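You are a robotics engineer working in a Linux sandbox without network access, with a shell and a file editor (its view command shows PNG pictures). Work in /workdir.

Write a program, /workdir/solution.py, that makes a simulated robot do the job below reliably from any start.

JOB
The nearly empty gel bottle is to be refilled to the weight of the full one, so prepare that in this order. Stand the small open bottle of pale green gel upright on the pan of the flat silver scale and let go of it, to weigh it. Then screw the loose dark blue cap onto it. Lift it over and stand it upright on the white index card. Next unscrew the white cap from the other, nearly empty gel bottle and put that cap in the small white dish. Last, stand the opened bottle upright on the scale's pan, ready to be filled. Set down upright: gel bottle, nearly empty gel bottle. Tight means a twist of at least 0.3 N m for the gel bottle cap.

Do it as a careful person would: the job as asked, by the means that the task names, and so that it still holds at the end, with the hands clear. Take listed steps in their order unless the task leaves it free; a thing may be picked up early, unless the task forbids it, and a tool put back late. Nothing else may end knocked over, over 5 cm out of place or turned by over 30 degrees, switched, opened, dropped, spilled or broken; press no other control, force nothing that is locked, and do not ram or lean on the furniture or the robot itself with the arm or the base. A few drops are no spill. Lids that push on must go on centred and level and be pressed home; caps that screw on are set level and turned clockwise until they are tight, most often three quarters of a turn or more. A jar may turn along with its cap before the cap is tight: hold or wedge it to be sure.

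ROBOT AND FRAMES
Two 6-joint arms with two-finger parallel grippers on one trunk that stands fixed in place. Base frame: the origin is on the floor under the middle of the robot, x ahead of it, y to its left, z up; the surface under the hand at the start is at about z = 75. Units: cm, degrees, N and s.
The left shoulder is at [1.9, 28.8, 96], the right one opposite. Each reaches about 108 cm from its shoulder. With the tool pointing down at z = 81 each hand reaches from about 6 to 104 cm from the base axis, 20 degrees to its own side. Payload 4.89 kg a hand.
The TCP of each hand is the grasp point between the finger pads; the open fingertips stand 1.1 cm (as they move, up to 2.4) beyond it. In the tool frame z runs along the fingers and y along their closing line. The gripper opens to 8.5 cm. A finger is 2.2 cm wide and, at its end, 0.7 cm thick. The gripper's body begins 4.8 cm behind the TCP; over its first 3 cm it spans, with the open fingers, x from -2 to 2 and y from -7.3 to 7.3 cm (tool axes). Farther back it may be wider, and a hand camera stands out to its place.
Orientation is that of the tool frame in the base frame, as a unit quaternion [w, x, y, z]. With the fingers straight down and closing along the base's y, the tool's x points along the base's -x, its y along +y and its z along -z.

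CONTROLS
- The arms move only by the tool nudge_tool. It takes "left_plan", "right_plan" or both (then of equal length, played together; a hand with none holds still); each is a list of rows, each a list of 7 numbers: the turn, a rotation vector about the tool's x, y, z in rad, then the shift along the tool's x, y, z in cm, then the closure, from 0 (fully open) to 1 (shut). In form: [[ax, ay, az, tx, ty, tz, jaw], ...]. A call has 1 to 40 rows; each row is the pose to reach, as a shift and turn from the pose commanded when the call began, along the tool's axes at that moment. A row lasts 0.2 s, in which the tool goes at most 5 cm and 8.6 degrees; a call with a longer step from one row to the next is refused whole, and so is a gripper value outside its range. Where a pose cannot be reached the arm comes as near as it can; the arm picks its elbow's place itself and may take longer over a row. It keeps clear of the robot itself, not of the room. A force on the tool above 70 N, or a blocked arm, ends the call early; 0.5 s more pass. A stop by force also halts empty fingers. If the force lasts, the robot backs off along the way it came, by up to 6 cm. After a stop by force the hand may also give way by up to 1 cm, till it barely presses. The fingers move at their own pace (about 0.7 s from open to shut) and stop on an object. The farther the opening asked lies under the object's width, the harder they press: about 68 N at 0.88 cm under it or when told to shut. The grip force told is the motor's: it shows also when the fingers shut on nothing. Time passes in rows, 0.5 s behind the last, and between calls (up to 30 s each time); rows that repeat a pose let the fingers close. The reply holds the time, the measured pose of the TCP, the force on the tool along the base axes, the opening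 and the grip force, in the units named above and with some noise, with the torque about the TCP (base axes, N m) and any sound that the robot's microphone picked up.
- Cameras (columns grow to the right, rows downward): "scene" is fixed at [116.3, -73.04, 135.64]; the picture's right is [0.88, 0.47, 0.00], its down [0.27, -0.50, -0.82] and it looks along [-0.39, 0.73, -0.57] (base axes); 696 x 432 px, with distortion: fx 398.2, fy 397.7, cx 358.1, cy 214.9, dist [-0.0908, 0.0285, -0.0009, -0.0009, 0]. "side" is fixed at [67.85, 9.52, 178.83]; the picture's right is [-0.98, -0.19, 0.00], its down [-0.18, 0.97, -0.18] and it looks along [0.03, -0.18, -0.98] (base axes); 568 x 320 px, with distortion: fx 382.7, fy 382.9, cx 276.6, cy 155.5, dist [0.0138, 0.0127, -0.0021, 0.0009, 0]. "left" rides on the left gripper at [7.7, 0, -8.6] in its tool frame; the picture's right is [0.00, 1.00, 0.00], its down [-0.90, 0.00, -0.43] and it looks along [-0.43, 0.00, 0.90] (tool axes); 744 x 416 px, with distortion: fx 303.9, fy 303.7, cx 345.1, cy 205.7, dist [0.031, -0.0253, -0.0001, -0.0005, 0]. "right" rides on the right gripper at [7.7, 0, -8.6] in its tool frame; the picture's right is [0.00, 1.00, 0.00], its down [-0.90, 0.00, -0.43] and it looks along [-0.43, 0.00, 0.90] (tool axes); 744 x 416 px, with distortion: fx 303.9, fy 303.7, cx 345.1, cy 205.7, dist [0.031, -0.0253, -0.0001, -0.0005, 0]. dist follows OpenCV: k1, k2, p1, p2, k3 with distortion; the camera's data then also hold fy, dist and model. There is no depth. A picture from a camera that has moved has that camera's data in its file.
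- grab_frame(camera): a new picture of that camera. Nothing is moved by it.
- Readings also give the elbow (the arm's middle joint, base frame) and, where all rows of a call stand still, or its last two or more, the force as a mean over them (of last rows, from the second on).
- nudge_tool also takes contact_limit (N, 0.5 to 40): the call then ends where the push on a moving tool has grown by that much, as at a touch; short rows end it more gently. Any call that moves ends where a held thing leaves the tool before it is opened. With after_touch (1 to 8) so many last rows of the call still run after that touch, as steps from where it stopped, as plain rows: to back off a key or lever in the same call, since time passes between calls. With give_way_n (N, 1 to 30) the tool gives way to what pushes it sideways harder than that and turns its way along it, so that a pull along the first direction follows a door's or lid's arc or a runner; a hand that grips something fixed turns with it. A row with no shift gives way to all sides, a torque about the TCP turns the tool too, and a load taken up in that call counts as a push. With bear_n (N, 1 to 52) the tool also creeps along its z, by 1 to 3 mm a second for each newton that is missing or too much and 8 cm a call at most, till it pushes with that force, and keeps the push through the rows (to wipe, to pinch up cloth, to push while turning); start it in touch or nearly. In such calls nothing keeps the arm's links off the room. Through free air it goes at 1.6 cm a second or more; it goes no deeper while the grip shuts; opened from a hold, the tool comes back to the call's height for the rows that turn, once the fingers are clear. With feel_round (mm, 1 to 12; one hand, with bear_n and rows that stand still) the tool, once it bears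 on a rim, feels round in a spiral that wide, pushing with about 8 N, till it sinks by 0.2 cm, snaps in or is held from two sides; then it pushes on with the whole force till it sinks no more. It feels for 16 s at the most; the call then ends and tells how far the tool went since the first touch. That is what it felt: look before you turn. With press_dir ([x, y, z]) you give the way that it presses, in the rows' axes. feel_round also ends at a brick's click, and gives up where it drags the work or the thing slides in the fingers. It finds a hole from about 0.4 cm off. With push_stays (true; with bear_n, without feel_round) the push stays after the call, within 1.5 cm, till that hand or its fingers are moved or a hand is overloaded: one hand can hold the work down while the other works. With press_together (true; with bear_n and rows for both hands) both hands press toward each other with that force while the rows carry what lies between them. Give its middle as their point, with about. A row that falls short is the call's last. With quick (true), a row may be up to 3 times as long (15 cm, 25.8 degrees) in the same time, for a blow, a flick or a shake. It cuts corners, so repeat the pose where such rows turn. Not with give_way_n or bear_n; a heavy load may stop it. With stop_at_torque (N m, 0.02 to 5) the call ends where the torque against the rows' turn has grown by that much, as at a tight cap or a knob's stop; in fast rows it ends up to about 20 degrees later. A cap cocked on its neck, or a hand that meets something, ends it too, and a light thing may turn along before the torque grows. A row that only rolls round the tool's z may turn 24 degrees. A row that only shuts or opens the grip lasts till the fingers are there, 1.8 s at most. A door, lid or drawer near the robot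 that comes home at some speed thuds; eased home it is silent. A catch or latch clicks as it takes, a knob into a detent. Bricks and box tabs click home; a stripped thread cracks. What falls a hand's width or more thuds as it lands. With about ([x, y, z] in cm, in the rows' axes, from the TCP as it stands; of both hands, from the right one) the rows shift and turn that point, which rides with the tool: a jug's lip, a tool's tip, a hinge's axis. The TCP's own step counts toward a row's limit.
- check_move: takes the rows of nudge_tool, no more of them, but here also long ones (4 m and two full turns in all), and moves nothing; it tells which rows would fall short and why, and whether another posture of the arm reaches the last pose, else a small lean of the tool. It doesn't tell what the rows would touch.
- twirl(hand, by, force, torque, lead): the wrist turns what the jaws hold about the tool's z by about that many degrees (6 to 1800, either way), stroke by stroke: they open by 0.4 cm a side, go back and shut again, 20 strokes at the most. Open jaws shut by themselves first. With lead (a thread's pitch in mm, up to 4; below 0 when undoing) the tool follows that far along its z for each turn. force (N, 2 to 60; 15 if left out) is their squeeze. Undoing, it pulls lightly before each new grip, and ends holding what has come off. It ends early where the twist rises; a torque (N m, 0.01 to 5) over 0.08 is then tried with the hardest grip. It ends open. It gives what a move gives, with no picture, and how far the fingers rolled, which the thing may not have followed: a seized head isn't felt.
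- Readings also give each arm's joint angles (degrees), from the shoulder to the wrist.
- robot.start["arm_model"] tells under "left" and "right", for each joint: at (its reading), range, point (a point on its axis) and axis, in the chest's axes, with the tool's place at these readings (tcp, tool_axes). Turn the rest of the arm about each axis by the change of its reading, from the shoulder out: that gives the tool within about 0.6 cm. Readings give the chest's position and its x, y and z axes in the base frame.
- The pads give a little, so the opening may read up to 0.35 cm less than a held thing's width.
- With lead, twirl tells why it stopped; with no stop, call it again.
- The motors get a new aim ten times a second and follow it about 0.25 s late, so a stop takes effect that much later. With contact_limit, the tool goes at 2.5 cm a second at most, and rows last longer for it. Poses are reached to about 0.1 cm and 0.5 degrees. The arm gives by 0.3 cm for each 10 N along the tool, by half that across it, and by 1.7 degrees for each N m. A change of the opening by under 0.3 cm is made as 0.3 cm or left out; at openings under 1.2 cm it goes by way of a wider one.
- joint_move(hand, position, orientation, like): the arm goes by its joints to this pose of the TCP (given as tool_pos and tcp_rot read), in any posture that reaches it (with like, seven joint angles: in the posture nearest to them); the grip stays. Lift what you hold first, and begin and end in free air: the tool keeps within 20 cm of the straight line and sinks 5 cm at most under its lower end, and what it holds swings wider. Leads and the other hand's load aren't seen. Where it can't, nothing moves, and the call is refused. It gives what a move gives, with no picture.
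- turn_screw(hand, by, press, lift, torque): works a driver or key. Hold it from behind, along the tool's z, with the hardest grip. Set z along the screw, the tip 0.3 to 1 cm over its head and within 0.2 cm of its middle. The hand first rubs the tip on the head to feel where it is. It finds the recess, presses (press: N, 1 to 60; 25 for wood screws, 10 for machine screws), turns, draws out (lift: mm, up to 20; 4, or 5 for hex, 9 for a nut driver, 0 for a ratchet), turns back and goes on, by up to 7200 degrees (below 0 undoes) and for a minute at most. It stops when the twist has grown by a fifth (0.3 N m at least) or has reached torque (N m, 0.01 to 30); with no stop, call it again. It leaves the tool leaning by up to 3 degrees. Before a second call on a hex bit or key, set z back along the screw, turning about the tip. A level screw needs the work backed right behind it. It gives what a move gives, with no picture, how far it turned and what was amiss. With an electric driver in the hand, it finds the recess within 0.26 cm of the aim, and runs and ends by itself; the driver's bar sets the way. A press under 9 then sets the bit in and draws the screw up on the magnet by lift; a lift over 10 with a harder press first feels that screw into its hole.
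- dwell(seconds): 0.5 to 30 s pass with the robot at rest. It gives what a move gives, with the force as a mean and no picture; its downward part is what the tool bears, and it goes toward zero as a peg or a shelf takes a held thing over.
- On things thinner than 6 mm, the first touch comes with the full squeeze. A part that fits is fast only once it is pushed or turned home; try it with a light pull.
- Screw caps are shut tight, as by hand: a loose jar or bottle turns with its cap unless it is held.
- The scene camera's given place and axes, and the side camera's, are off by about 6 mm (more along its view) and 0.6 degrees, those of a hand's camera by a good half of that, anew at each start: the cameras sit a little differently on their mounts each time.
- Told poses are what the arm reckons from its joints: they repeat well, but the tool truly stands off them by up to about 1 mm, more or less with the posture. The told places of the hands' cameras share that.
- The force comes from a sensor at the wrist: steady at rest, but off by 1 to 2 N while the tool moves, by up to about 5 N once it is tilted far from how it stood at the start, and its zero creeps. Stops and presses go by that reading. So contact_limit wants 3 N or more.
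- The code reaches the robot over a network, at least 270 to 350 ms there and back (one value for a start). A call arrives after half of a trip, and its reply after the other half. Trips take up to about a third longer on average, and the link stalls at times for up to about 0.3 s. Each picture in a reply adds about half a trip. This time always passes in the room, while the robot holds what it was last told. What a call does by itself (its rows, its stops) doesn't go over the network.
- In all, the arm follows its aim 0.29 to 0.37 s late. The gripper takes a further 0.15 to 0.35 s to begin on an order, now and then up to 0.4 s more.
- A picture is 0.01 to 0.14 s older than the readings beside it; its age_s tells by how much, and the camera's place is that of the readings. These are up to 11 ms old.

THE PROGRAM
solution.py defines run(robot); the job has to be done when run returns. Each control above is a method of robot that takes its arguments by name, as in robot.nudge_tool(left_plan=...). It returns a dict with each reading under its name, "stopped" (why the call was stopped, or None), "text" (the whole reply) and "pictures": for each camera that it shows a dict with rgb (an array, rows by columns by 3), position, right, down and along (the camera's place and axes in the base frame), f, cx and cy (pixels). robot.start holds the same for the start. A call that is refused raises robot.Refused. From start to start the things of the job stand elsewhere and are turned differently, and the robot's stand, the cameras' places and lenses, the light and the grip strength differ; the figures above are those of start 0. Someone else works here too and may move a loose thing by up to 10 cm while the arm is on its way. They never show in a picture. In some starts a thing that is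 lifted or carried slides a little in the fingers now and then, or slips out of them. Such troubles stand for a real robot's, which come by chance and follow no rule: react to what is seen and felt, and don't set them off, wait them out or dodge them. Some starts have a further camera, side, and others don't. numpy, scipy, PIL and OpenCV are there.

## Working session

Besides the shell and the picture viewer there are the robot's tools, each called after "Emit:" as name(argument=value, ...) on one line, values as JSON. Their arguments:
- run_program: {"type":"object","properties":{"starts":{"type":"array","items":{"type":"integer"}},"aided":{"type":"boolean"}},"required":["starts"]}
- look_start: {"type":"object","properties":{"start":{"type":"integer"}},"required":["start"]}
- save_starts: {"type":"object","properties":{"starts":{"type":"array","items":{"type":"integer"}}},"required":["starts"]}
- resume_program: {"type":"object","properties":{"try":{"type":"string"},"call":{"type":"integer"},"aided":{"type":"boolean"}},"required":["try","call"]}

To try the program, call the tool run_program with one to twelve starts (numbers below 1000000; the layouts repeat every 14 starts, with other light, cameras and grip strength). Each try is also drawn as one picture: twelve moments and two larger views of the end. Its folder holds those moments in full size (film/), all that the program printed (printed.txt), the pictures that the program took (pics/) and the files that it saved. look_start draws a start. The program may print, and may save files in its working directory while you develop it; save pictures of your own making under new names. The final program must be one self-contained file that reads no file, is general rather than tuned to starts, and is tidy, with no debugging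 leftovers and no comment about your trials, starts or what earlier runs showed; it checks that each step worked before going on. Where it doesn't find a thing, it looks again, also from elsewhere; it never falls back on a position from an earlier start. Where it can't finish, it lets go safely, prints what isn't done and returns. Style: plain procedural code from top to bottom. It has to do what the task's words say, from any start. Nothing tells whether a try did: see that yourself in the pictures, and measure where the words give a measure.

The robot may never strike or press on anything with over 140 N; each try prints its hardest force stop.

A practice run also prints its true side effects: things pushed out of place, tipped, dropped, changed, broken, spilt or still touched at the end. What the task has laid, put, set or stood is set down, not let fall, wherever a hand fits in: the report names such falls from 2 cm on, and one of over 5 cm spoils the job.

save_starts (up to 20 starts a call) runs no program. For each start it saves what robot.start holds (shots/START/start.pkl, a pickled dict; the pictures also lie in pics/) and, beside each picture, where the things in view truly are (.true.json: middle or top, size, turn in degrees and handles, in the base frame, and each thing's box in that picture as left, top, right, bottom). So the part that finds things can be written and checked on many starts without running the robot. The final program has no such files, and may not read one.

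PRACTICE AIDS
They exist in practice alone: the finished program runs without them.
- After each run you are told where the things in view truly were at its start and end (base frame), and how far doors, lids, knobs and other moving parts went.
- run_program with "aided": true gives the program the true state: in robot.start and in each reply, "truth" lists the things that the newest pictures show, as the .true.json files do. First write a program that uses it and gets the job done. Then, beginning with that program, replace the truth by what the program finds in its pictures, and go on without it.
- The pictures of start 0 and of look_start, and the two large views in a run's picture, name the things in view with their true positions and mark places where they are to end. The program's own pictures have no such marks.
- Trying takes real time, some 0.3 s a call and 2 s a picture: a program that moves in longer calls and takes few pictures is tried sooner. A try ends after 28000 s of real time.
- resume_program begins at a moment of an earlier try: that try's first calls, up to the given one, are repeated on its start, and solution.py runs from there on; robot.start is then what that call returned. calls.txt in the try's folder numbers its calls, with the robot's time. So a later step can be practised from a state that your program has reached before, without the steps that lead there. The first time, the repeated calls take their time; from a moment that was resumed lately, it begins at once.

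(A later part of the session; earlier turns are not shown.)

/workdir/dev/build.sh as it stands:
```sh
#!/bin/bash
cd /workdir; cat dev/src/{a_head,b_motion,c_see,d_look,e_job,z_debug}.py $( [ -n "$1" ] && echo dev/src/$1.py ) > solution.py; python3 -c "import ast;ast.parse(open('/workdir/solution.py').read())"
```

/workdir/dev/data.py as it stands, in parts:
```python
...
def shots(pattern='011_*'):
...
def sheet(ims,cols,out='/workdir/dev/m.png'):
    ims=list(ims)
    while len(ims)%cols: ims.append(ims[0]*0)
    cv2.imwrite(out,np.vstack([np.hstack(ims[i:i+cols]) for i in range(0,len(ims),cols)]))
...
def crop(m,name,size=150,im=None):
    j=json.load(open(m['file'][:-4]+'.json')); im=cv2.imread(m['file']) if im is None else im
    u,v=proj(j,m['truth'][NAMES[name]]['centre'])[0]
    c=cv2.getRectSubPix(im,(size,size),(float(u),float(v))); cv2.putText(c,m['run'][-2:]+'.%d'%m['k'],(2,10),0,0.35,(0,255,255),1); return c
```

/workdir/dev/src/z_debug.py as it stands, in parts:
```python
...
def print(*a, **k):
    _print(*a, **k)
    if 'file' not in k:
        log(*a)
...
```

```bash
cd /workdir && grep " twirl " runs/0[12]*_start*/replies.txt | grep -v "rose to the torque\|come off" | sed 's/runs.//; s/.replies.txt//; s/ right .* T \[.*\]//' | cut -c1-220; cat runs/012_start*/printed.txt | sort | uniq -c
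```

```text
012_start32:82 twirl 252.5 run>attempt>screw_on_blue_cap>twirl the grip shut on nothing
012_start32:87 twirl 313.7 attempt>screw_on_blue_cap>take_cap_off>twirl it turns too hard, or the strokes slip, at about 0.74 N m
012_start32:92 twirl 377.6 attempt>screw_on_blue_cap>take_cap_off>twirl it turns too hard, or the strokes slip, at about 0.72 N m
012_start32:99 twirl 443.1 attempt>screw_on_blue_cap>take_cap_off>twirl it turns too hard, or the strokes slip, at about 0.67 N m
012_start32:104 twirl 506.2 attempt>screw_on_blue_cap>take_cap_off>twirl it turns too hard, or the strokes slip, at about 0.77 N m
012_start32:111 twirl 573.4 attempt>screw_on_blue_cap>take_cap_off>twirl it turns too hard, or the strokes slip, at about 0.69 N m
      1 Not done: screw the blue cap onto it; stand it on the card; unscrew the white cap; put the white cap in the dish; stand the opened bottle on the scale.
      1 Setback: the blue cap slipped out of the fingers.
      5 Setback: the cap did not come off the full bottle.
      1 Setback: the cap did not screw down.
     11 The job is done.
```

```bash
cd /workdir && cp solution.py dev/solution_v2.py && cat dev/src/x_fault.py && dev/build.sh x_fault && cat dev/show.sh
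```

```text
# ---------------------------------------------------------------- practice: dropped loads
FRNG = np.random.default_rng()
FAULTS = {BLUE: 7.0, WHITE: 7.0}
if FRNG.random() < 0.5:
    FAULTS[FULL] = 3.0
_play = play
def play(hand, poses, **options):
    name = held[hand][0] if hand in held else None
    if name in FAULTS and not options and len(poses) > 3:
        heights = (poses[:, :3] + axes_of(poses) @ held[hand][1])[:, 2] - TABLE
        rows = np.nonzero(heights > FAULTS[name])[0]
        if len(rows) and (len(poses) > 8 or FRNG.random() < 0.3) and not (is_bottle(name) and len(poses) < 8):
            k = int(FRNG.choice(rows)); del FAULTS[name]
            poses = np.r_[poses, poses[[-1] * 4]][:min(k + 4, 40)]
            place, axes = measured(hand)
            turns = Rotation.from_matrix(axes.T @ axes_of(poses)).as_rotvec()
            jaw = np.where(np.arange(len(poses)) < k, closure[hand], 1 - (3.4 if not is_bottle(name) else 3.2) / FULL_OPENING)
            log('INJECT drop', name, 'row', k, 'of', len(heights), 'height', heights[k])
            command("nudge_tool", **{hand + "_plan": np.c_[turns, (poses[:, :3] - place) @ axes, jaw].tolist()})
            set_jaws(hand, 1.6)
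            check_load(hand)
            log('INJECT: still held'); raise Setback('injected')
    return _play(hand, poses, **options)
#!/bin/bash
for d in runs/$1_start*; do echo "== ${d#*start}"; grep -v "battery\|DONE\|carry\|spot\|set down\|STOP twirl\|pinch\|holder\|job is" $d/log.txt | grep -v "load.*tilt [01]$" | sed "s/{'stopped': 'the twist at the wrist rose to the torque asked for'/TW/; s/{'stopped': 'it has come off its thread and is still held'/OFF/; s/, 'fingers rolled'//; s/, 'strokes.*//; s/  */ /g" | cut -c1-170 | tr '\n' '|' | cut -c1-${2:-900}; echo; done
```

Emit:
run_program(starts=[57,82,83,84,88,89], aided=true)

```text
start 57: the program ran to its end; ended at 1571 s after 514 calls; force stops 0; side effects: none; picture: runs/026_start57/film.png
truly, at the start (base frame, cm): hand gel bottle middle [74.4, 7.1, 79.4], turned -138.0 degrees; parts scale pan top [71.8, 24.0, 76.8], turned -90.0 degrees; index card middle [76.1, -5.0, 75.1], turned -31.0 degrees; nearly empty gel bottle middle [57.9, -1.7, 79.4], turned 108.0 degrees; white gel bottle cap middle [57.9, -1.7, 83.6], turned 108.0 degrees; small dish middle [94.2, -4.4, 76.3], turned 144.0 degrees; parts scale tare button middle [61.4, 18.5, 76.9], slid to -0.0 (shut 0.0, open 0.2); white press top middle [57.9, -1.7, 85.0], turned to 0.0 degrees (shut 0.0, open 20.0); parts scale middle [70.0, 24.0, 75.9], turned -90.0 degrees; blue press top middle [82.0, -16.0, 77.4], turned to 0.0 degrees (shut 0.0, open 20.0); gel bottle cap middle [82.0, -16.0, 76.0], turned -90.0 degrees
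truly, at the end (base frame, cm): hand gel bottle middle [66.0, 6.0, 79.4], turned 150.0 degrees; parts scale pan top [71.8, 24.0, 76.8], turned -90.0 degrees; index card middle [76.1, -5.0, 75.1], turned -31.0 degrees; nearly empty gel bottle middle [57.9, -1.7, 79.4], turned 108.0 degrees; white gel bottle cap middle [57.9, -1.7, 83.6], turned 108.0 degrees; small dish middle [94.2, -4.4, 76.3], turned 144.0 degrees; parts scale tare button middle [61.4, 18.5, 76.9], slid to -0.0 (shut 0.0, open 0.2); parts scale middle [70.0, 24.0, 75.9], turned -90.0 degrees
truly, parts that move: parts scale tare button slides from 0 (shut) to 2 (open) mm: -0 at the start, -0 to -0 on the way, -0 at the end; white press top turns from 0 (shut) to 20 (open) degrees: 0 at the start, 0 to 0 on the way, 0 at the end; blue press top turns from 0 (shut) to 20 (open) degrees: 0 at the start, 0 to 0 on the way, 0 at the end; test button slides from 0 (shut) to 2 (open) mm: -0 at the start, -0 to -0 on the way, -0 at the end; front thumb screw turns from 0 (shut) to 720 (open) degrees: 0 at the start, 0 to 0 on the way, 0 at the end; back thumb screw turns from 0 (shut) to 720 (open) degrees: 0 at the start, 0 to 0 on the way, 0 at the end
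Setback: injected.
Setback: the blue cap slipped out of the fingers.
Setback: the blue cap, or something near it, is not where it was.
Setback: the blue cap, or something near it, is not where it was.
Setback: the blue cap, or something near it, is not where it was.
Setback: the blue cap, or something near it, is not where it was.
Setback: the blue cap, or something near it, is not where it was.
Setback: the blue cap, or something near it, is not where it was.
Setback: the blue cap, or something near it, is not where it was.
Not done: screw the blue cap onto it; stand it on the card; unscrew the white cap; put the white cap in the dish; stand the opened bottle on the scale.

start 82: the program ran to its end; ended at 670 s after 198 calls; force stops 0; side effects: none; picture: runs/026_start82/film.png
truly, at the start (base frame, cm): hand gel bottle middle [71.7, -9.0, 79.4], turned 113.0 degrees; parts scale pan top [70.9, 15.0, 76.8], turned -90.0 degrees; index card middle [55.8, -23.5, 75.1], turned 112.0 degrees; nearly empty gel bottle middle [68.4, -26.8, 79.4], turned -168.0 degrees; white gel bottle cap middle [68.4, -26.8, 83.6], turned -168.0 degrees; small dish middle [89.9, -11.1, 76.3], turned -94.0 degrees; white press top middle [68.4, -26.8, 85.0], turned to 0.0 degrees (shut 0.0, open 20.0); parts scale tare button middle [60.5, 9.5, 76.9], slid to -0.0 (shut 0.0, open 0.2); blue press top middle [77.0, -21.0, 77.4], turned to 0.0 degrees (shut 0.0, open 20.0); parts scale middle [69.1, 15.0, 75.9], turned -90.0 degrees; gel bottle cap middle [77.0, -21.0, 76.0], turned -90.0 degrees; video adapter middle [90.2, -48.6, 75.9], turned 0.0 degrees; monitor lead plug middle [90.2, -54.1, 75.8], turned 0.0 degrees; front thumb screw middle [88.9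, -56.0, 75.8], turned to 0.0 degrees (shut 0.0, open 720.0)
truly, at the end (base frame, cm): hand gel bottle middle [55.7, -23.2, 79.7], turned -173.0 degrees; parts scale pan top [70.9, 15.0, 76.8], turned -90.0 degrees; index card middle [55.8, -23.5, 75.1], turned 112.0 degrees; nearly empty gel bottle middle [71.1, 14.8, 81.2], turned 163.0 degrees; white gel bottle cap middle [89.5, -11.2, 76.6], turned 103.0 degrees; small dish middle [89.9, -11.1, 76.3], turned -94.0 degrees; blue press top middle [55.7, -23.2, 85.2], turned to 0.0 degrees (shut 0.0, open 20.0); gel bottle cap middle [55.7, -23.2, 83.8], turned -14.0 degrees; rechargeable battery middle [78.7, 41.5, 77.8], turned 58.0 degrees; rechargeable battery middle [78.7, 45.1, 77.8], turned 21.0 degrees; rechargeable battery middle [78.7, 37.9, 77.8], turned 95.0 degrees; battery rack middle [80.5, 41.5, 76.1], turned -90.0 degrees; rechargeable battery middle [82.3, 41.5, 77.8], turned -53.0 degrees; rechargeable battery middle [82.3, 45.1, 77.8], turned -90.0 degrees; rechargeable battery middle [82.3, 37.9, 77.8], turned -16.0 degrees
truly, parts that move: white press top turns from 0 (shut) to 20 (open) degrees: 0 at the start, 0 to 0 on the way, 0 at the end; parts scale tare button slides from 0 (shut) to 2 (open) mm: -0 at the start, -0 to -0 on the way, -0 at the end; blue press top turns from 0 (shut) to 20 (open) degrees: 0 at the start, 0 to 0 on the way, 0 at the end; front thumb screw turns from 0 (shut) to 720 (open) degrees: 0 at the start, 0 to 0 on the way, 0 at the end; test button slides from 0 (shut) to 2 (open) mm: -0 at the start, -0 to -0 on the way, -0 at the end
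Setback: the blue cap slipped out of the fingers.
Setback: the white cap slipped out of the fingers.
The job is done.

start 83: the program ran to its end; ended at 890 s after 286 calls; force stops 0; side effects: none; picture: runs/026_start83/film.png
truly, at the start (base frame, cm): hand gel bottle middle [71.0, -7.0, 79.4], turned 19.0 degrees; parts scale pan top [74.8, 20.0, 76.8], turned -90.0 degrees; index card middle [65.9, -47.6, 75.1], turned 48.0 degrees; nearly empty gel bottle middle [54.4, 11.1, 79.4], turned 136.0 degrees; white gel bottle cap middle [54.4, 11.1, 83.6], turned 136.0 degrees; small dish middle [95.7, -7.9, 76.3], turned 118.0 degrees; white press top middle [54.4, 11.1, 85.0], turned to 0.0 degrees (shut 0.0, open 20.0); parts scale tare button middle [64.4, 14.5, 76.9], slid to -0.0 (shut 0.0, open 0.2); parts scale middle [73.0, 20.0, 75.9], turned -90.0 degrees; blue press top middle [77.0, -16.0, 77.4], turned to 0.0 degrees (shut 0.0, open 20.0); gel bottle cap middle [77.0, -16.0, 76.0], turned -90.0 degrees; rechargeable battery middle [78.7, 42.9, 77.8], turned 95.0 degrees; video adapter middle [90.2, -43.5, 75.9], turned 0.0 degrees; rechargeable battery middle [78.7, 46.5, 77.8], turned 58.0 degrees; rechargeable battery middle [82.3, 42.9, 77.8], turned -16.0 degrees
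truly, at the end (base frame, cm): hand gel bottle middle [65.9, -47.2, 79.7], turned -23.0 degrees; parts scale pan top [74.8, 20.0, 76.8], turned -90.0 degrees; index card middle [65.9, -47.6, 75.1], turned 48.0 degrees; nearly empty gel bottle middle [74.5, 19.8, 81.2], turned 173.0 degrees; white gel bottle cap middle [95.5, -7.7, 77.0], turned 12.0 degrees; small dish middle [95.7, -7.9, 76.3], turned 118.0 degrees; blue press top middle [65.9, -47.2, 85.2], turned to 0.0 degrees (shut 0.0, open 20.0); gel bottle cap middle [65.9, -47.2, 83.8], turned -13.0 degrees; rechargeable battery middle [78.7, 42.9, 77.8], turned 95.0 degrees; rechargeable battery middle [78.7, 46.5, 77.8], turned 58.0 degrees; rechargeable battery middle [78.7, 50.1, 77.8], turned 21.0 degrees; parts scale tare button middle [64.4, 14.5, 76.9], slid to -0.0 (shut 0.0, open 0.2); rechargeable battery middle [82.3, 42.9, 77.8], turned -16.0 degrees; battery rack middle [80.5, 46.5, 76.1], turned -90.0 degrees; rechargeable battery middle [82.3, 46.5, 77.8], turned -53.0 degrees
truly, parts that move: white press top turns from 0 (shut) to 20 (open) degrees: 0 at the start, 0 to 0 on the way, 0 at the end; parts scale tare button slides from 0 (shut) to 2 (open) mm: -0 at the start, -0 to -0 on the way, -0 at the end; blue press top turns from 0 (shut) to 20 (open) degrees: 0 at the start, 0 to 0 on the way, 0 at the end; test button slides from 0 (shut) to 2 (open) mm: -0 at the start, -0 to -0 on the way, -0 at the end; front thumb screw turns from 0 (shut) to 720 (open) degrees: 0 at the start, 0 to 0 on the way, 0 at the end; back thumb screw turns from 0 (shut) to 720 (open) degrees: 0 at the start, 0 to 0 on the way, 0 at the end; motor test rig lid turns from 0 (shut) to 125 (open) degrees: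 -0 at the start, -0 to -0 on the way, -0 at the end; motor switch slides from 0 (shut) to 12 (open) mm: 0 at the start, 0 to 0 on the way, 0 at the end
Setback: the blue cap slipped out of the fingers.
Setback: the blue cap has fallen off.
Setback: the white cap slipped out of the fingers.
The job is done.

start 84: the program ran to its end; ended at 846 s after 278 calls; force stops 0; side effects: none; picture: runs/026_start84/film.png
truly, at the start (base frame, cm): hand gel bottle middle [66.6, -20.3, 79.4], turned 8.0 degrees; parts scale pan top [71.8, 16.4, 76.8], turned -90.0 degrees; index card middle [76.1, -39.5, 75.1], turned -148.0 degrees; nearly empty gel bottle middle [56.2, 1.4, 79.4], turned 70.0 degrees; white gel bottle cap middle [56.2, 1.4, 83.6], turned 70.0 degrees; small dish middle [104.4, 3.9, 76.3], turned 71.0 degrees; white press top middle [56.2, 1.4, 85.0], turned to 0.0 degrees (shut 0.0, open 20.0); parts scale tare button middle [61.4, 10.9, 76.9], slid to -0.0 (shut 0.0, open 0.2); parts scale middle [70.0, 16.4, 75.9], turned -90.0 degrees
truly, at the end (base frame, cm): hand gel bottle middle [76.0, -39.4, 79.7], turned -7.0 degrees; parts scale pan top [71.8, 16.4, 76.8], turned -90.0 degrees; index card middle [76.1, -39.5, 75.1], turned -148.0 degrees; nearly empty gel bottle middle [71.8, 16.2, 81.2], turned -15.0 degrees; white gel bottle cap middle [104.7, 4.0, 77.0], turned -71.0 degrees; small dish middle [104.4, 3.9, 76.3], turned 71.0 degrees; blue press top middle [76.0, -39.4, 85.2], turned to 0.0 degrees (shut 0.0, open 20.0); gel bottle cap middle [76.0, -39.4, 83.8], turned 29.0 degrees
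truly, parts that move: white press top turns from 0 (shut) to 20 (open) degrees: 0 at the start, 0 to 0 on the way, 0 at the end; parts scale tare button slides from 0 (shut) to 2 (open) mm: -0 at the start, -0 to -0 on the way, -0 at the end; blue press top turns from 0 (shut) to 20 (open) degrees: 0 at the start, 0 to 0 on the way, 0 at the end; front thumb screw turns from 0 (shut) to 720 (open) degrees: 0 at the start, 0 to 0 on the way, 0 at the end; back thumb screw turns from 0 (shut) to 720 (open) degrees: 0 at the start, 0 to 0 on the way, 0 at the end; motor switch slides from 0 (shut) to 12 (open) mm: 0 at the start, 0 to 0 on the way, 0 at the end; motor test rig lid turns from 0 (shut) to 125 (open) degrees: -0 at the start, -0 to -0 on the way, -0 at the end; battery tester lid turns from 0 (shut) to 125 (open) degrees: -0 at the start, -0 to -0 on the way, -0 at the end
Setback: injected.
Setback: the blue cap slipped out of the fingers.
Setback: the blue cap has fallen off.
Setback: the white cap slipped out of the fingers.
The job is done.

start 88: the program ran to its end; ended at 727 s after 234 calls; force stops 0; side effects: none; picture: runs/026_start88/film.png
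truly, at the start (base frame, cm): hand gel bottle middle [77.1, -38.7, 79.4], turned 175.0 degrees; parts scale pan top [71.8, 10.1, 76.8], turned -90.0 degrees; index card middle [64.0, -47.5, 75.1], turned 36.0 degrees; nearly empty gel bottle middle [73.5, -26.1, 79.4], turned -157.0 degrees; white gel bottle cap middle [73.5, -26.1, 83.6], turned -157.0 degrees; small dish middle [101.1, -0.8, 76.3], turned 73.0 degrees; parts scale tare button middle [61.4, 4.6, 76.9], slid to -0.0 (shut 0.0, open 0.2); parts scale middle [70.0, 10.1, 75.9], turned -90.0 degrees; white press top middle [73.5, -26.1, 85.0], turned to 0.0 degrees (shut 0.0, open 20.0); blue press top middle [82.0, -16.0, 77.4], turned to 0.0 degrees (shut 0.0, open 20.0); gel bottle cap middle [82.0, -16.0, 76.0], turned -90.0 degrees
truly, at the end (base frame, cm): hand gel bottle middle [63.5, -47.7, 79.7], turned 163.0 degrees; parts scale pan top [71.8, 10.1, 76.8], turned -90.0 degrees; index card middle [64.0, -47.5, 75.1], turned 36.0 degrees; nearly empty gel bottle middle [71.5, 9.7, 81.2], turned -150.0 degrees; white gel bottle cap middle [100.0, -1.4, 76.5], turned 112.0 degrees; small dish middle [101.1, -0.8, 76.3], turned 73.0 degrees; blue press top middle [63.5, -47.7, 85.2], turned to 0.0 degrees (shut 0.0, open 20.0); gel bottle cap middle [63.5, -47.7, 83.8], turned -69.0 degrees
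truly, parts that move: parts scale tare button slides from 0 (shut) to 2 (open) mm: -0 at the start, -0 to -0 on the way, -0 at the end; white press top turns from 0 (shut) to 20 (open) degrees: 0 at the start, 0 to 0 on the way, 0 at the end; blue press top turns from 0 (shut) to 20 (open) degrees: 0 at the start, 0 to 0 on the way, 0 at the end; front thumb screw turns from 0 (shut) to 720 (open) degrees: 0 at the start, 0 to 0 on the way, 0 at the end; back thumb screw turns from 0 (shut) to 720 (open) degrees: 0 at the start, 0 to 0 on the way, 0 at the end; motor switch slides from 0 (shut) to 12 (open) mm: 0 at the start, 0 to 0 on the way, 0 at the end; motor test rig lid turns from 0 (shut) to 125 (open) degrees: -0 at the start, -0 to -0 on the way, -0 at the end; test button slides from 0 (shut) to 2 (open) mm: -0 at the start, -0 to -0 on the way, -0 at the end
Setback: the blue cap slipped out of the fingers.
Setback: the white cap slipped out of the fingers.
The job is done.

start 89: the program ran to its end; ended at 817 s after 257 calls; force stops 0; side effects: none; picture: runs/026_start89/film.png
truly, at the start (base frame, cm): hand gel bottle middle [64.2, 14.1, 79.4], turned -44.0 degrees; parts scale pan top [66.8, 32.1, 76.8], turned -90.0 degrees; index card middle [69.0, -4.2, 75.1], turned 101.0 degrees; nearly empty gel bottle middle [50.7, -3.2, 79.4], turned -165.0 degrees; white gel bottle cap middle [50.7, -3.2, 83.6], turned -165.0 degrees; small dish middle [93.0, 3.4, 76.3], turned 98.0 degrees; white press top middle [50.7, -3.2, 85.0], turned to 0.0 degrees (shut 0.0, open 20.0); blue press top middle [77.0, -11.0, 77.4], turned to 0.0 degrees (shut 0.0, open 20.0); parts scale tare button middle [56.4, 26.6, 76.9], slid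 to -0.0 (shut 0.0, open 0.2); gel bottle cap middle [77.0, -11.0, 76.0], turned -90.0 degrees; parts scale middle [65.0, 32.1, 75.9], turned -90.0 degrees; video adapter middle [90.2, -38.6, 75.9], turned 0.0 degrees; rechargeable battery middle [78.7, 47.9, 77.8], turned 95.0 degrees
truly, at the end (base frame, cm): hand gel bottle middle [69.0, -4.3, 79.7], turned 14.0 degrees; parts scale pan top [66.6, 32.8, 76.8], turned -89.0 degrees; index card middle [69.0, -4.2, 75.1], turned 101.0 degrees; nearly empty gel bottle middle [66.1, 32.4, 81.2], turned 180.0 degrees; white gel bottle cap middle [92.1, 2.5, 76.6], turned 77.0 degrees; small dish middle [92.8, 3.1, 76.3], turned 99.0 degrees; parts scale tare button middle [56.3, 27.2, 76.9], slid to -0.0 (shut 0.0, open 0.2); parts scale middle [64.8, 32.8, 75.9], turned -89.0 degrees; rechargeable battery middle [78.7, 47.9, 77.8], turned 95.0 degrees; rechargeable battery middle [78.7, 51.5, 77.8], turned 58.0 degrees; rechargeable battery middle [78.7, 55.1, 77.8], turned 21.0 degrees; rechargeable battery middle [82.3, 47.9, 77.8], turned -16.0 degrees
truly, parts that move: white press top turns from 0 (shut) to 20 (open) degrees: 0 at the start, 0 to 0 on the way, 0 at the end; blue press top turns from 0 (shut) to 20 (open) degrees: 0 at the start, 0 to 0 on the way, 0 at the end; parts scale tare button slides from 0 (shut) to 2 (open) mm: -0 at the start, -0 to -0 on the way, -0 at the end
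Setback: the blue cap slipped out of the fingers.
Setback: the blue cap, or something near it, is not where it was.
Setback: the blue cap, or something near it, is not where it was.
Setback: the white cap slipped out of the fingers.
Setback: the white cap has fallen off.
The job is done.
```

```bash
cd /workdir && for s in 57 89; do echo "== $s"; grep -v "battery\|STOP twirl\|job is\|load.*tilt [01]$" runs/026_start$s/log.txt | sed 's/  */ /g' | cut -c1-170 | sed -n '/INJECT drop blue/,$p' | head -$([ $s = 57 ] && echo 26 || echo 36); done
```

```text
== 57
[ 90 264] INJECT drop blue cap row 21 of 36 height 11.680003779832404
[ 91 270] SOUND heard: thud
[ 92 272] Setback: the blue cap slipped out of the fingers.
[100 296] posture blue cap 0.38 0.24
[100 296] NOTFOUND blue cap pic 17 [0.38, 0.05, 0.06, 0.09, 0.01] [78.3, -11.1, 76.2]
[102 302] posture blue cap 0.24 0.27
[102 302] NOTFOUND blue cap pic 18 [0.24, 0.03, 0.02, 0.22, 0.05] [78.3, -11.1, 76.2]
[104 308] posture blue cap 0.22 0.21
[104 308] NOTFOUND blue cap pic 19 [0.22, 0.04, 0.03, 0.03, 0.01] [78.3, -11.1, 76.2]
[106 315] posture blue cap 0.59 0.58
[106 315] MOVED blue cap [76.89 -8.7 -2.06 75. ] [ 78.29 -11.1 -2.06 75. ]
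[108 321] posture blue cap 0.38 0.21
[108 321] NOTFOUND blue cap pic 21 [0.38, 0.07, 0.04, 0.06, 0.38] [78.3, -11.1, 76.2]
[120 350] posture blue cap 0.66 0.67
[122 367] posture blue cap 0.55 0.32
[124 371] mouth 1 -1.2576467
[124 371] spot [66. 6. 75.] 150
[124 371] carry full bottle None left [ 66.08 6.12 79.9 330. 0. ] [ 66. 6. 79.9 330. 0. ]
[134 401] set down full bottle [65.93 6.02 75. ] surface 75.0
[154 457] holder 2.43 85.1 [-0.3, -0.1, -0.1]
[156 462] NOTFOUND blue cap pic 33 [0.2, 0.03, 0.04, 0.03, 0.2] [78.3, -11.1, 76.2]
[156 462] Setback: the blue cap, or something near it, is not where it was.
[158 464] NOTFOUND blue cap pic 34 [0.33, 0.05, 0.05, 0.05, 0.33] [78.3, -11.1, 76.2]
[160 470] posture blue cap 0.2 0.22
[160 470] NOTFOUND blue cap pic 35 [0.2, 0.03, 0.03, 0.02, 0.2] [78.3, -11.1, 76.2]
[162 476] posture blue cap 0.24 0.2
== 89
[ 71 216] INJECT drop blue cap row 33 of 35 height 11.700415272005742
[ 72 224] SOUND heard: thud
[ 73 226] Setback: the blue cap slipped out of the fingers.
[ 81 250] posture blue cap 0.56 0.37
[ 83 254] mouth 1 -1.3919948
[ 83 254] spot [61. 14. 75.] 150
[ 83 254] carry full bottle None left [ 60.93 14.09 79.9 330. 0. ] [ 61. 14. 79.9 330. 0. ]
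[ 91 280] set down full bottle [61.07 13.99 75.03] surface 75.0
[107 330] holder 2.44 70.3 [4.2, -3.2, 4.8]
[109 336] NOTFOUND blue cap pic 19 [0.44, 0.44, 0.08, 0.06, 0.44] [68.9, 1.8, 76.2]
[109 336] Setback: the blue cap, or something near it, is not where it was.
[113 341] NOTFOUND blue cap pic 21 [0.41, 0.08, 0.07, 0.08, 0.4] [68.9, 1.8, 76.2]
[113 341] Setback: the blue cap, or something near it, is not where it was.
[129 389] cap foot [-0.03 0.01 8.83]
[130 401] STOP nudge_tool stopped in row 5 (right hand): it sank and bears again, or is held from two sides; the commanded pose is now the measured one
[130 401] felt [ 0.04 -0.05 7.91]
[131 403] wiggle 0.0 -0.2
[132 404] wiggle -0.2 -0.3
[133 406] wiggle -5.1 -0.9
[134 408] wiggle 2.3 0.0
[135 409] wiggle 0.7 0.0
[138 453] twirl 1000 [61.15, 13.98, 85.45] 3.48 {'stopped': 'the twist at the wrist rose to the torque asked for', 'fingers rolled': 465.0, 'strokes': 5}
[139 454] DONE screw the blue cap onto it
[147 478] carry full bottle card right [ 61.07 13.99 81.6 330. 0. ] [ 69. -4.4 81.75 375. 0. ]
[157 505] set down full bottle [68.92 -4.34 75.24] surface 75.15
[163 514] DONE stand it on the card
[163 514] spot [54. 4. 75.] 150
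[165 519] carry nearly empty bottle None right [50.8 -3.3 81.6 15.5 0. ] [ 54. 4. 81.6 -30. 0. ]
[174 542] set down nearly empty bottle [54.16 4.08 74.95] surface 75.0
[189 589] holder 2.44 70.3 [4.1, -2.8, 1.3]
[196 654] twirl -1100 [54.17, 4.01, 86.54] 2.29 {'stopped': 'it has come off its thread and is still held', 'fingers rolled': -570.0, 'strokes': 4}
[198 658] DONE unscrew the white cap
[198 658] INJECT drop white cap row 1 of 34 height 11.94085786388905
[200 662] Setback: the white cap slipped out of the fingers.
[207 676] Setback: the white cap has fallen off.
[217 706] posture white cap 0.86 0.99
```

```bash
cd /workdir && cat > dev/w8.py <<'EOF'
import sys; sys.path.insert(0,'/workdir/dev')
from data import *
ims=[]
for run,ks in (('026_start57',[17,18,19,20,21,28,29,33]),('026_start89',[14,15,19,20,21,22,23,24])):
    ms=shots(run)
    for k in ks:
        ims.append(cv2.resize(crop(ms[k],'blue cap',100),(200,200)))
    print(run,[ms[k]['truth']['gel bottle cap'].get('tilt') for k in ks])
sheet(ims,8)
ms=shots('026_start89'); old=None
for m in ms:
    t=m['truth'].get('parts scale')
    if t and t['centre']!=old: print(m['k'],m['clock'],t['centre'],m['stack'][-5:-2]); old=t['centre']
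EOF
python3 dev/w8.py; grep -v "battery\|STOP twirl\|job is\|load.*tilt [01]$" runs/026_start89/log.txt | sed 's/  */ /g' | cut -c1-170 | tail -14
```

```text
026_start57 [11, 11, 11, 11, 11, 11, 11, 11]
026_start89 [0, 0, 0, 0, 0, 0, 0, 0]
0 4.9 [65.0, 32.1, 75.9] ['attempt', 'find_things', 'overview']
6 76.3 [64.8, 32.8, 75.9] ['carry', 'deliver', 'is_still_there']
[198 658] INJECT drop white cap row 1 of 34 height 11.94085786388905
[200 662] Setback: the white cap slipped out of the fingers.
[207 676] Setback: the white cap has fallen off.
[217 706] posture white cap 0.86 0.99
[217 706] MOVED white cap [ 54.16 4.08 150. 75. ] [ 59.16 10.98 247.5 75. ]
[219 713] posture white cap 0.8 1.0
[222 726] carry white cap dish left [ 59.19 11.62 78.11 607.5 15. ] [ 92.15 2.99 78.51 705. 15. ]
[230 753] load white cap off [-0.29 -0.08 -0.11] tilt 90
[231 758] set down white cap [92.53 2.89 75.39] surface 75.4
[235 764] posture white cap 0.87 0.78
[237 768] DONE put the white cap in the dish
[239 773] carry nearly empty bottle scale left [ 54.16 4.08 79.9 330. 0. ] [ 66.1 32.53 81.7 360. 0. ]
[250 803] set down nearly empty bottle [66.12 32.58 77.19] surface 76.8
[256 813] DONE stand the opened bottle on the scale
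```

View /workdir/dev/m.png

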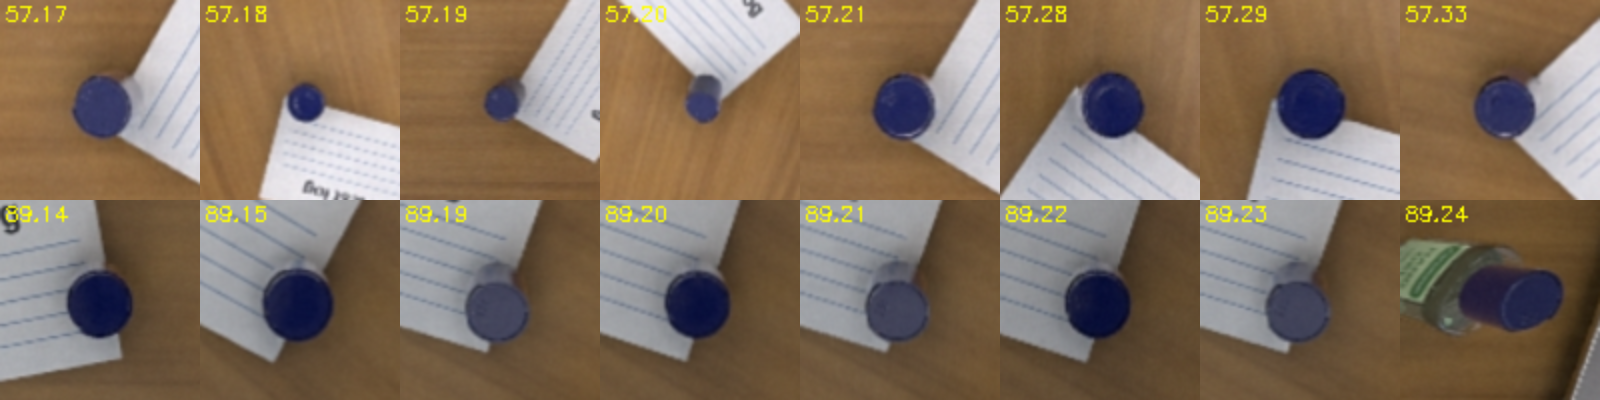

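```bash
cd /workdir && grep -v battery runs/026_start89/log.txt | head -12 | sed 's/  */ /g' | cut -c1-200; sed -n 14,26p runs/026_start89/replies.txt | sed 's/  */ /g' | cut -c1-190; python3 - <<'EOF'
import sys; sys.path.insert(0,'/workdir/dev')
from data import *
ms=shots('026_start89')
for m in ms[3:9]: print(m['k'],m['clock'],'parts scale' in m['fresh'],m['truth']['parts scale']['centre'],m['truth']['hand gel bottle']['centre'],m['truth']['hand gel bottle'].get('tilt'),np.round(m['things']['scale'],1))
sheet([cv2.imread(ms[k]['file']) for k in (5,6)],2)
EOF
```

```text
[ 7 13] mount [0. 0.25 0.25]
[ 7 13] DONE find the things
[ 12 55] carry full bottle scale left [ 63.7 13.7 79.9 310.5 0. ] [ 66.4 31.6 81.7 363. 0. ]
[ 19 76] load full bottle off [-0.04 -0.07 -1.5 ] tilt 0
[ 21 81] set down full bottle [66.35 31.61 78.29] surface 76.8
[ 28 94] DONE weigh the full bottle
[ 31 101] spot [61. 14. 75.] 150
[ 31 101] carry full bottle None left [ 65.95 31.11 81.7 363. 0. ] [ 61. 14. 79.9 330. 0. ]
[ 39 128] set down full bottle [60.93 14.09 75.02] surface 75.0
[ 57 181] holder 2.44 70.8 [4.3, -2.4, 1.7]
[ 71 216] INJECT drop blue cap row 33 of 35 height 11.700415272005742
[ 72 224] SOUND heard: thud
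14 grab_frame 59.9 pick_up>lower_onto>is_still_there>take_view left [ 63.64 13.7 89.54 -49.8 0.1 ] w 8.51 g 0.0 F [0.2, -0.1, 0.1] T [0.01, 0.03, 0.01] 
15 nudge_tool 66.8 lower_onto>creep>play>play left [ 63.68 13.7 79.88 -49.18 0. ] w 5.24 g 0.1 F [0.0, -0.1, 0.0] T [0.01, 0.01, 0.0] 
16 nudge_tool 69.5 carry>pick_up>take_hold>set_jaws left [ 63.68 13.7 79.89 -49.18 0. ] w 2.49 g 69.7 F [0.4, 0.2, -0.2] T [-0.03, 0.06, 0.01] 
17 nudge_tool 71.1 glide>follow>play>play left [ 63.76 13.71 81.4 -49.69 0.1 ] w 2.49 g 70.5 F [0.2, -0.2, -1.0] T [0.02, 0.04, -0.01] 
18 nudge_tool 76.3 travel>follow>play>play left [66.35 31.62 84.19 2.86 -0.22] w 2.49 g 69.6 F [0.8, -0.2, -1.0] T [0.04, 0.1, 0.01] 
19 grab_frame 76.3 carry>deliver>is_still_there>take_view left [66.35 31.62 84.19 2.86 -0.22] w 2.49 g 69.6 F [0.8, -0.2, -1.0] T [0.04, 0.1, 0.01] 
20 nudge_tool 79.5 set_down>creep>play>play left [66.37 31.6 83.18 2.86 -0.35] w 2.49 g 69.5 F [0.0, 0.4, 1.1] T [-0.06, 0.0, 0.01] stopped in row 6 (left hand): the force on the tool change
21 nudge_tool 80.8 set_down>creep>play>play left [66.37 31.6 83.18 2.86 -0.35] w 2.49 g 69.0 F [0.3, 0.6, 1.1] T [-0.08, 0.0, 0.01] stopped in row 3 (left hand): the force on the tool change
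22 nudge_tool 82.5 carry>deliver>set_down>set_jaws left [66.37 31.6 83.18 2.86 -0.35] w 4.75 g 0.1 F [-0.1, 0.5, 0.4] T [-0.07, -0.01, 0.01] 
23 nudge_tool 84.5 glide>follow>play>play left [66.35 31.58 89.5 2.86 -0.35] w 4.75 g 0.0 F [0.1, 0.1, -0.2] T [-0.02, 0.02, -0.01] 
24 nudge_tool 86.3 travel>follow>play>play left [70.11 31.88 91.09 2.86 0.22] w 8.51 g 0.0 F [-0.3, 0.4, -0.2] T [-0.07, -0.04, 0.0] 
25 grab_frame 86.3 weigh_full_bottle>put_onto>inspect>take_view left [70.11 31.88 91.09 2.86 0.22] w 8.51 g 0.0 F [-0.3, 0.4, -0.2] T [-0.07, -0.04, 0.0] 
26 nudge_tool 90.0 travel>follow>play>play left [ 61.17 31.33 100.62 2.87 0.35] w 8.51 g 0.1 F [0.3, -0.2, -0.7] T [0.03, 0.05, -0.01] 
3 50.8 True [65.0, 32.1, 75.9] [64.2, 14.1, 79.4] 0 [65.1 31.7 -1.  75. ]
4 55.1 True [65.0, 32.1, 75.9] [64.2, 14.1, 79.4] 0 [64.6 31.6  0.  75. ]
5 59.9 True [65.0, 32.1, 75.9] [64.2, 14.1, 79.4] 0 [64.6 31.6  0.  75. ]
6 76.3 True [64.8, 32.8, 75.9] [66.3, 31.6, 82.3] 0 [64.6 31.6  0.  75. ]
7 86.3 True [64.8, 32.8, 75.9] [66.3, 31.5, 81.2] 0 [64.6 31.6  0.  75. ]
8 90.0 True [64.8, 32.8, 75.9] [66.3, 31.5, 81.2] 0 [64.6 31.6  0.  75. ]
```

View /workdir/dev/m.png

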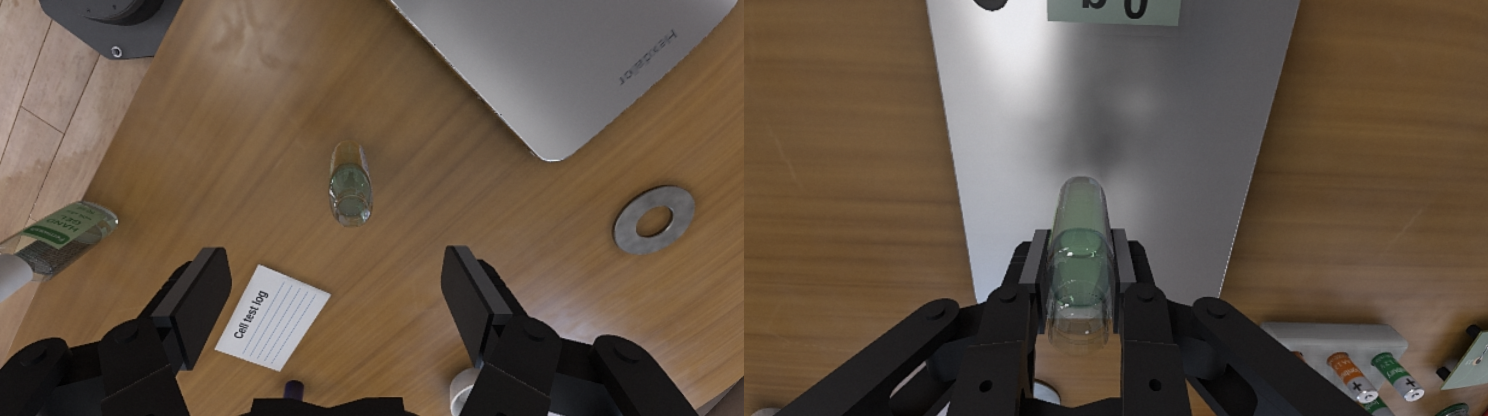

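```bash
cd /workdir && grep -h "set down .*bottle" runs/01[126]_start*/log.txt runs/02[16]_start*/log.txt | python3 -c "
import sys,re,numpy as np
v=[]
for l in sys.stdin:
    n=re.findall(r'-?\d+\.\d*',l); v.append(float(n[-2])-float(n[-1]))
v=np.array(v); print(len(v),np.sort(v[v>0.25]).round(1))"; grep -n "LIFT" dev/src/[a-e]_*.py | cut -c1-170
```

```text
257 [0.3 0.3 0.3 0.3 0.4 0.4 0.4 0.4 0.4 0.4 0.4 0.5 0.5 0.6 0.6 0.6 1.3 1.5
 1.5 1.5 1.5 1.5 1.6 1.7 1.7 1.8 2.4 2.5 2.6 2.6 3.  4.3 4.4]
dev/src/a_head.py:38:LIFT = 1.5                                # a load is carried this low, so that a slip does no harm
dev/src/b_motion.py:219:        gaps = np.c_[gaps, np.maximum(aside - size_of(held[hand][0])[0] - 1, feet[:, 2] - TABLE - LIFT)]
dev/src/e_job.py:95:    glide(hand, raised(pose, pose[2] + LIFT))
dev/src/e_job.py:128:    above = LIFT if onto is None else LIFT + 1 + (onto == DISH) * (SIZE[DISH][2] - DISH_FLOOR)
dev/src/e_job.py:231:            glide(hand, raised(pick, pick[2] + reach + LIFT))
dev/src/e_job.py:351:    glide("right", raised(second, second[2] + LIFT))
```

```bash
cd /workdir && python3 - <<'EOF'
import glob,re
for f in sorted(glob.glob('runs/01[126]_start*/log.txt')+glob.glob('runs/02[16]_start*/log.txt')):
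    L=open(f).read().split('\n'); inj=False
    for i,l in enumerate(L):
        if 'set down' in l and 'bottle' in l:
            n=re.findall(r'-?\d+\.\d*',l); d=float(n[-2])-float(n[-1])
            if d>1: print(f[5:16],'%.1f'%d,'surf',n[-1],'INJ' if any('INJECT drop full' in x for x in L[max(0,i-5):i]) else '', [re.sub(' +',' ',x)[10:70] for x in L[i-2:i] if 'load' in x], l[:10])
EOF
```

```text
011_start21 1.5 surf 75.0  [] [ 16   39]
011_start23 1.3 surf 75.15  ['load full bottle off [ 0.07 0.02 -1.45] tilt 0'] [ 99  270]
012_start36 1.7 surf 76.8  ['oad full bottle off [ 0.1 -0.08 -1.63] tilt 0'] [ 23   68]
016_start42 1.5 surf 76.8  ['oad full bottle off [-0.3 -0.17 -1.44] tilt 1'] [ 20   61]
016_start44 1.5 surf 75.0  [] [ 38  103]
016_start45 1.6 surf 76.8  ['oad full bottle off [ 0.24 0.07 -1.61] tilt 0'] [ 23   68]
016_start45 1.8 surf 75.0  [] [ 39  100]
016_start46 1.5 surf 75.0  [] [ 37   96]
021_start57 2.5 surf 75.0 INJ [] [ 23   72]
021_start58 4.4 surf 75.0 INJ [] [ 23   70]
021_start59 2.6 surf 75.0 INJ [] [ 24   78]
021_start59 1.7 surf 75.15  ['load full bottle off [ 0.05 0.02 -1.61] tilt 0'] [181  551]
021_start61 2.4 surf 75.0 INJ [] [ 22   70]
021_start62 2.6 surf 75.0 INJ [] [ 22   74]
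026_start57 4.3 surf 75.0 INJ [] [ 24   86]
026_start84 3.0 surf 75.0 INJ [] [ 21   81]
026_start89 1.5 surf 76.8  ['oad full bottle off [-0.04 -0.07 -1.5 ] tilt 0'] [ 21   81]
```

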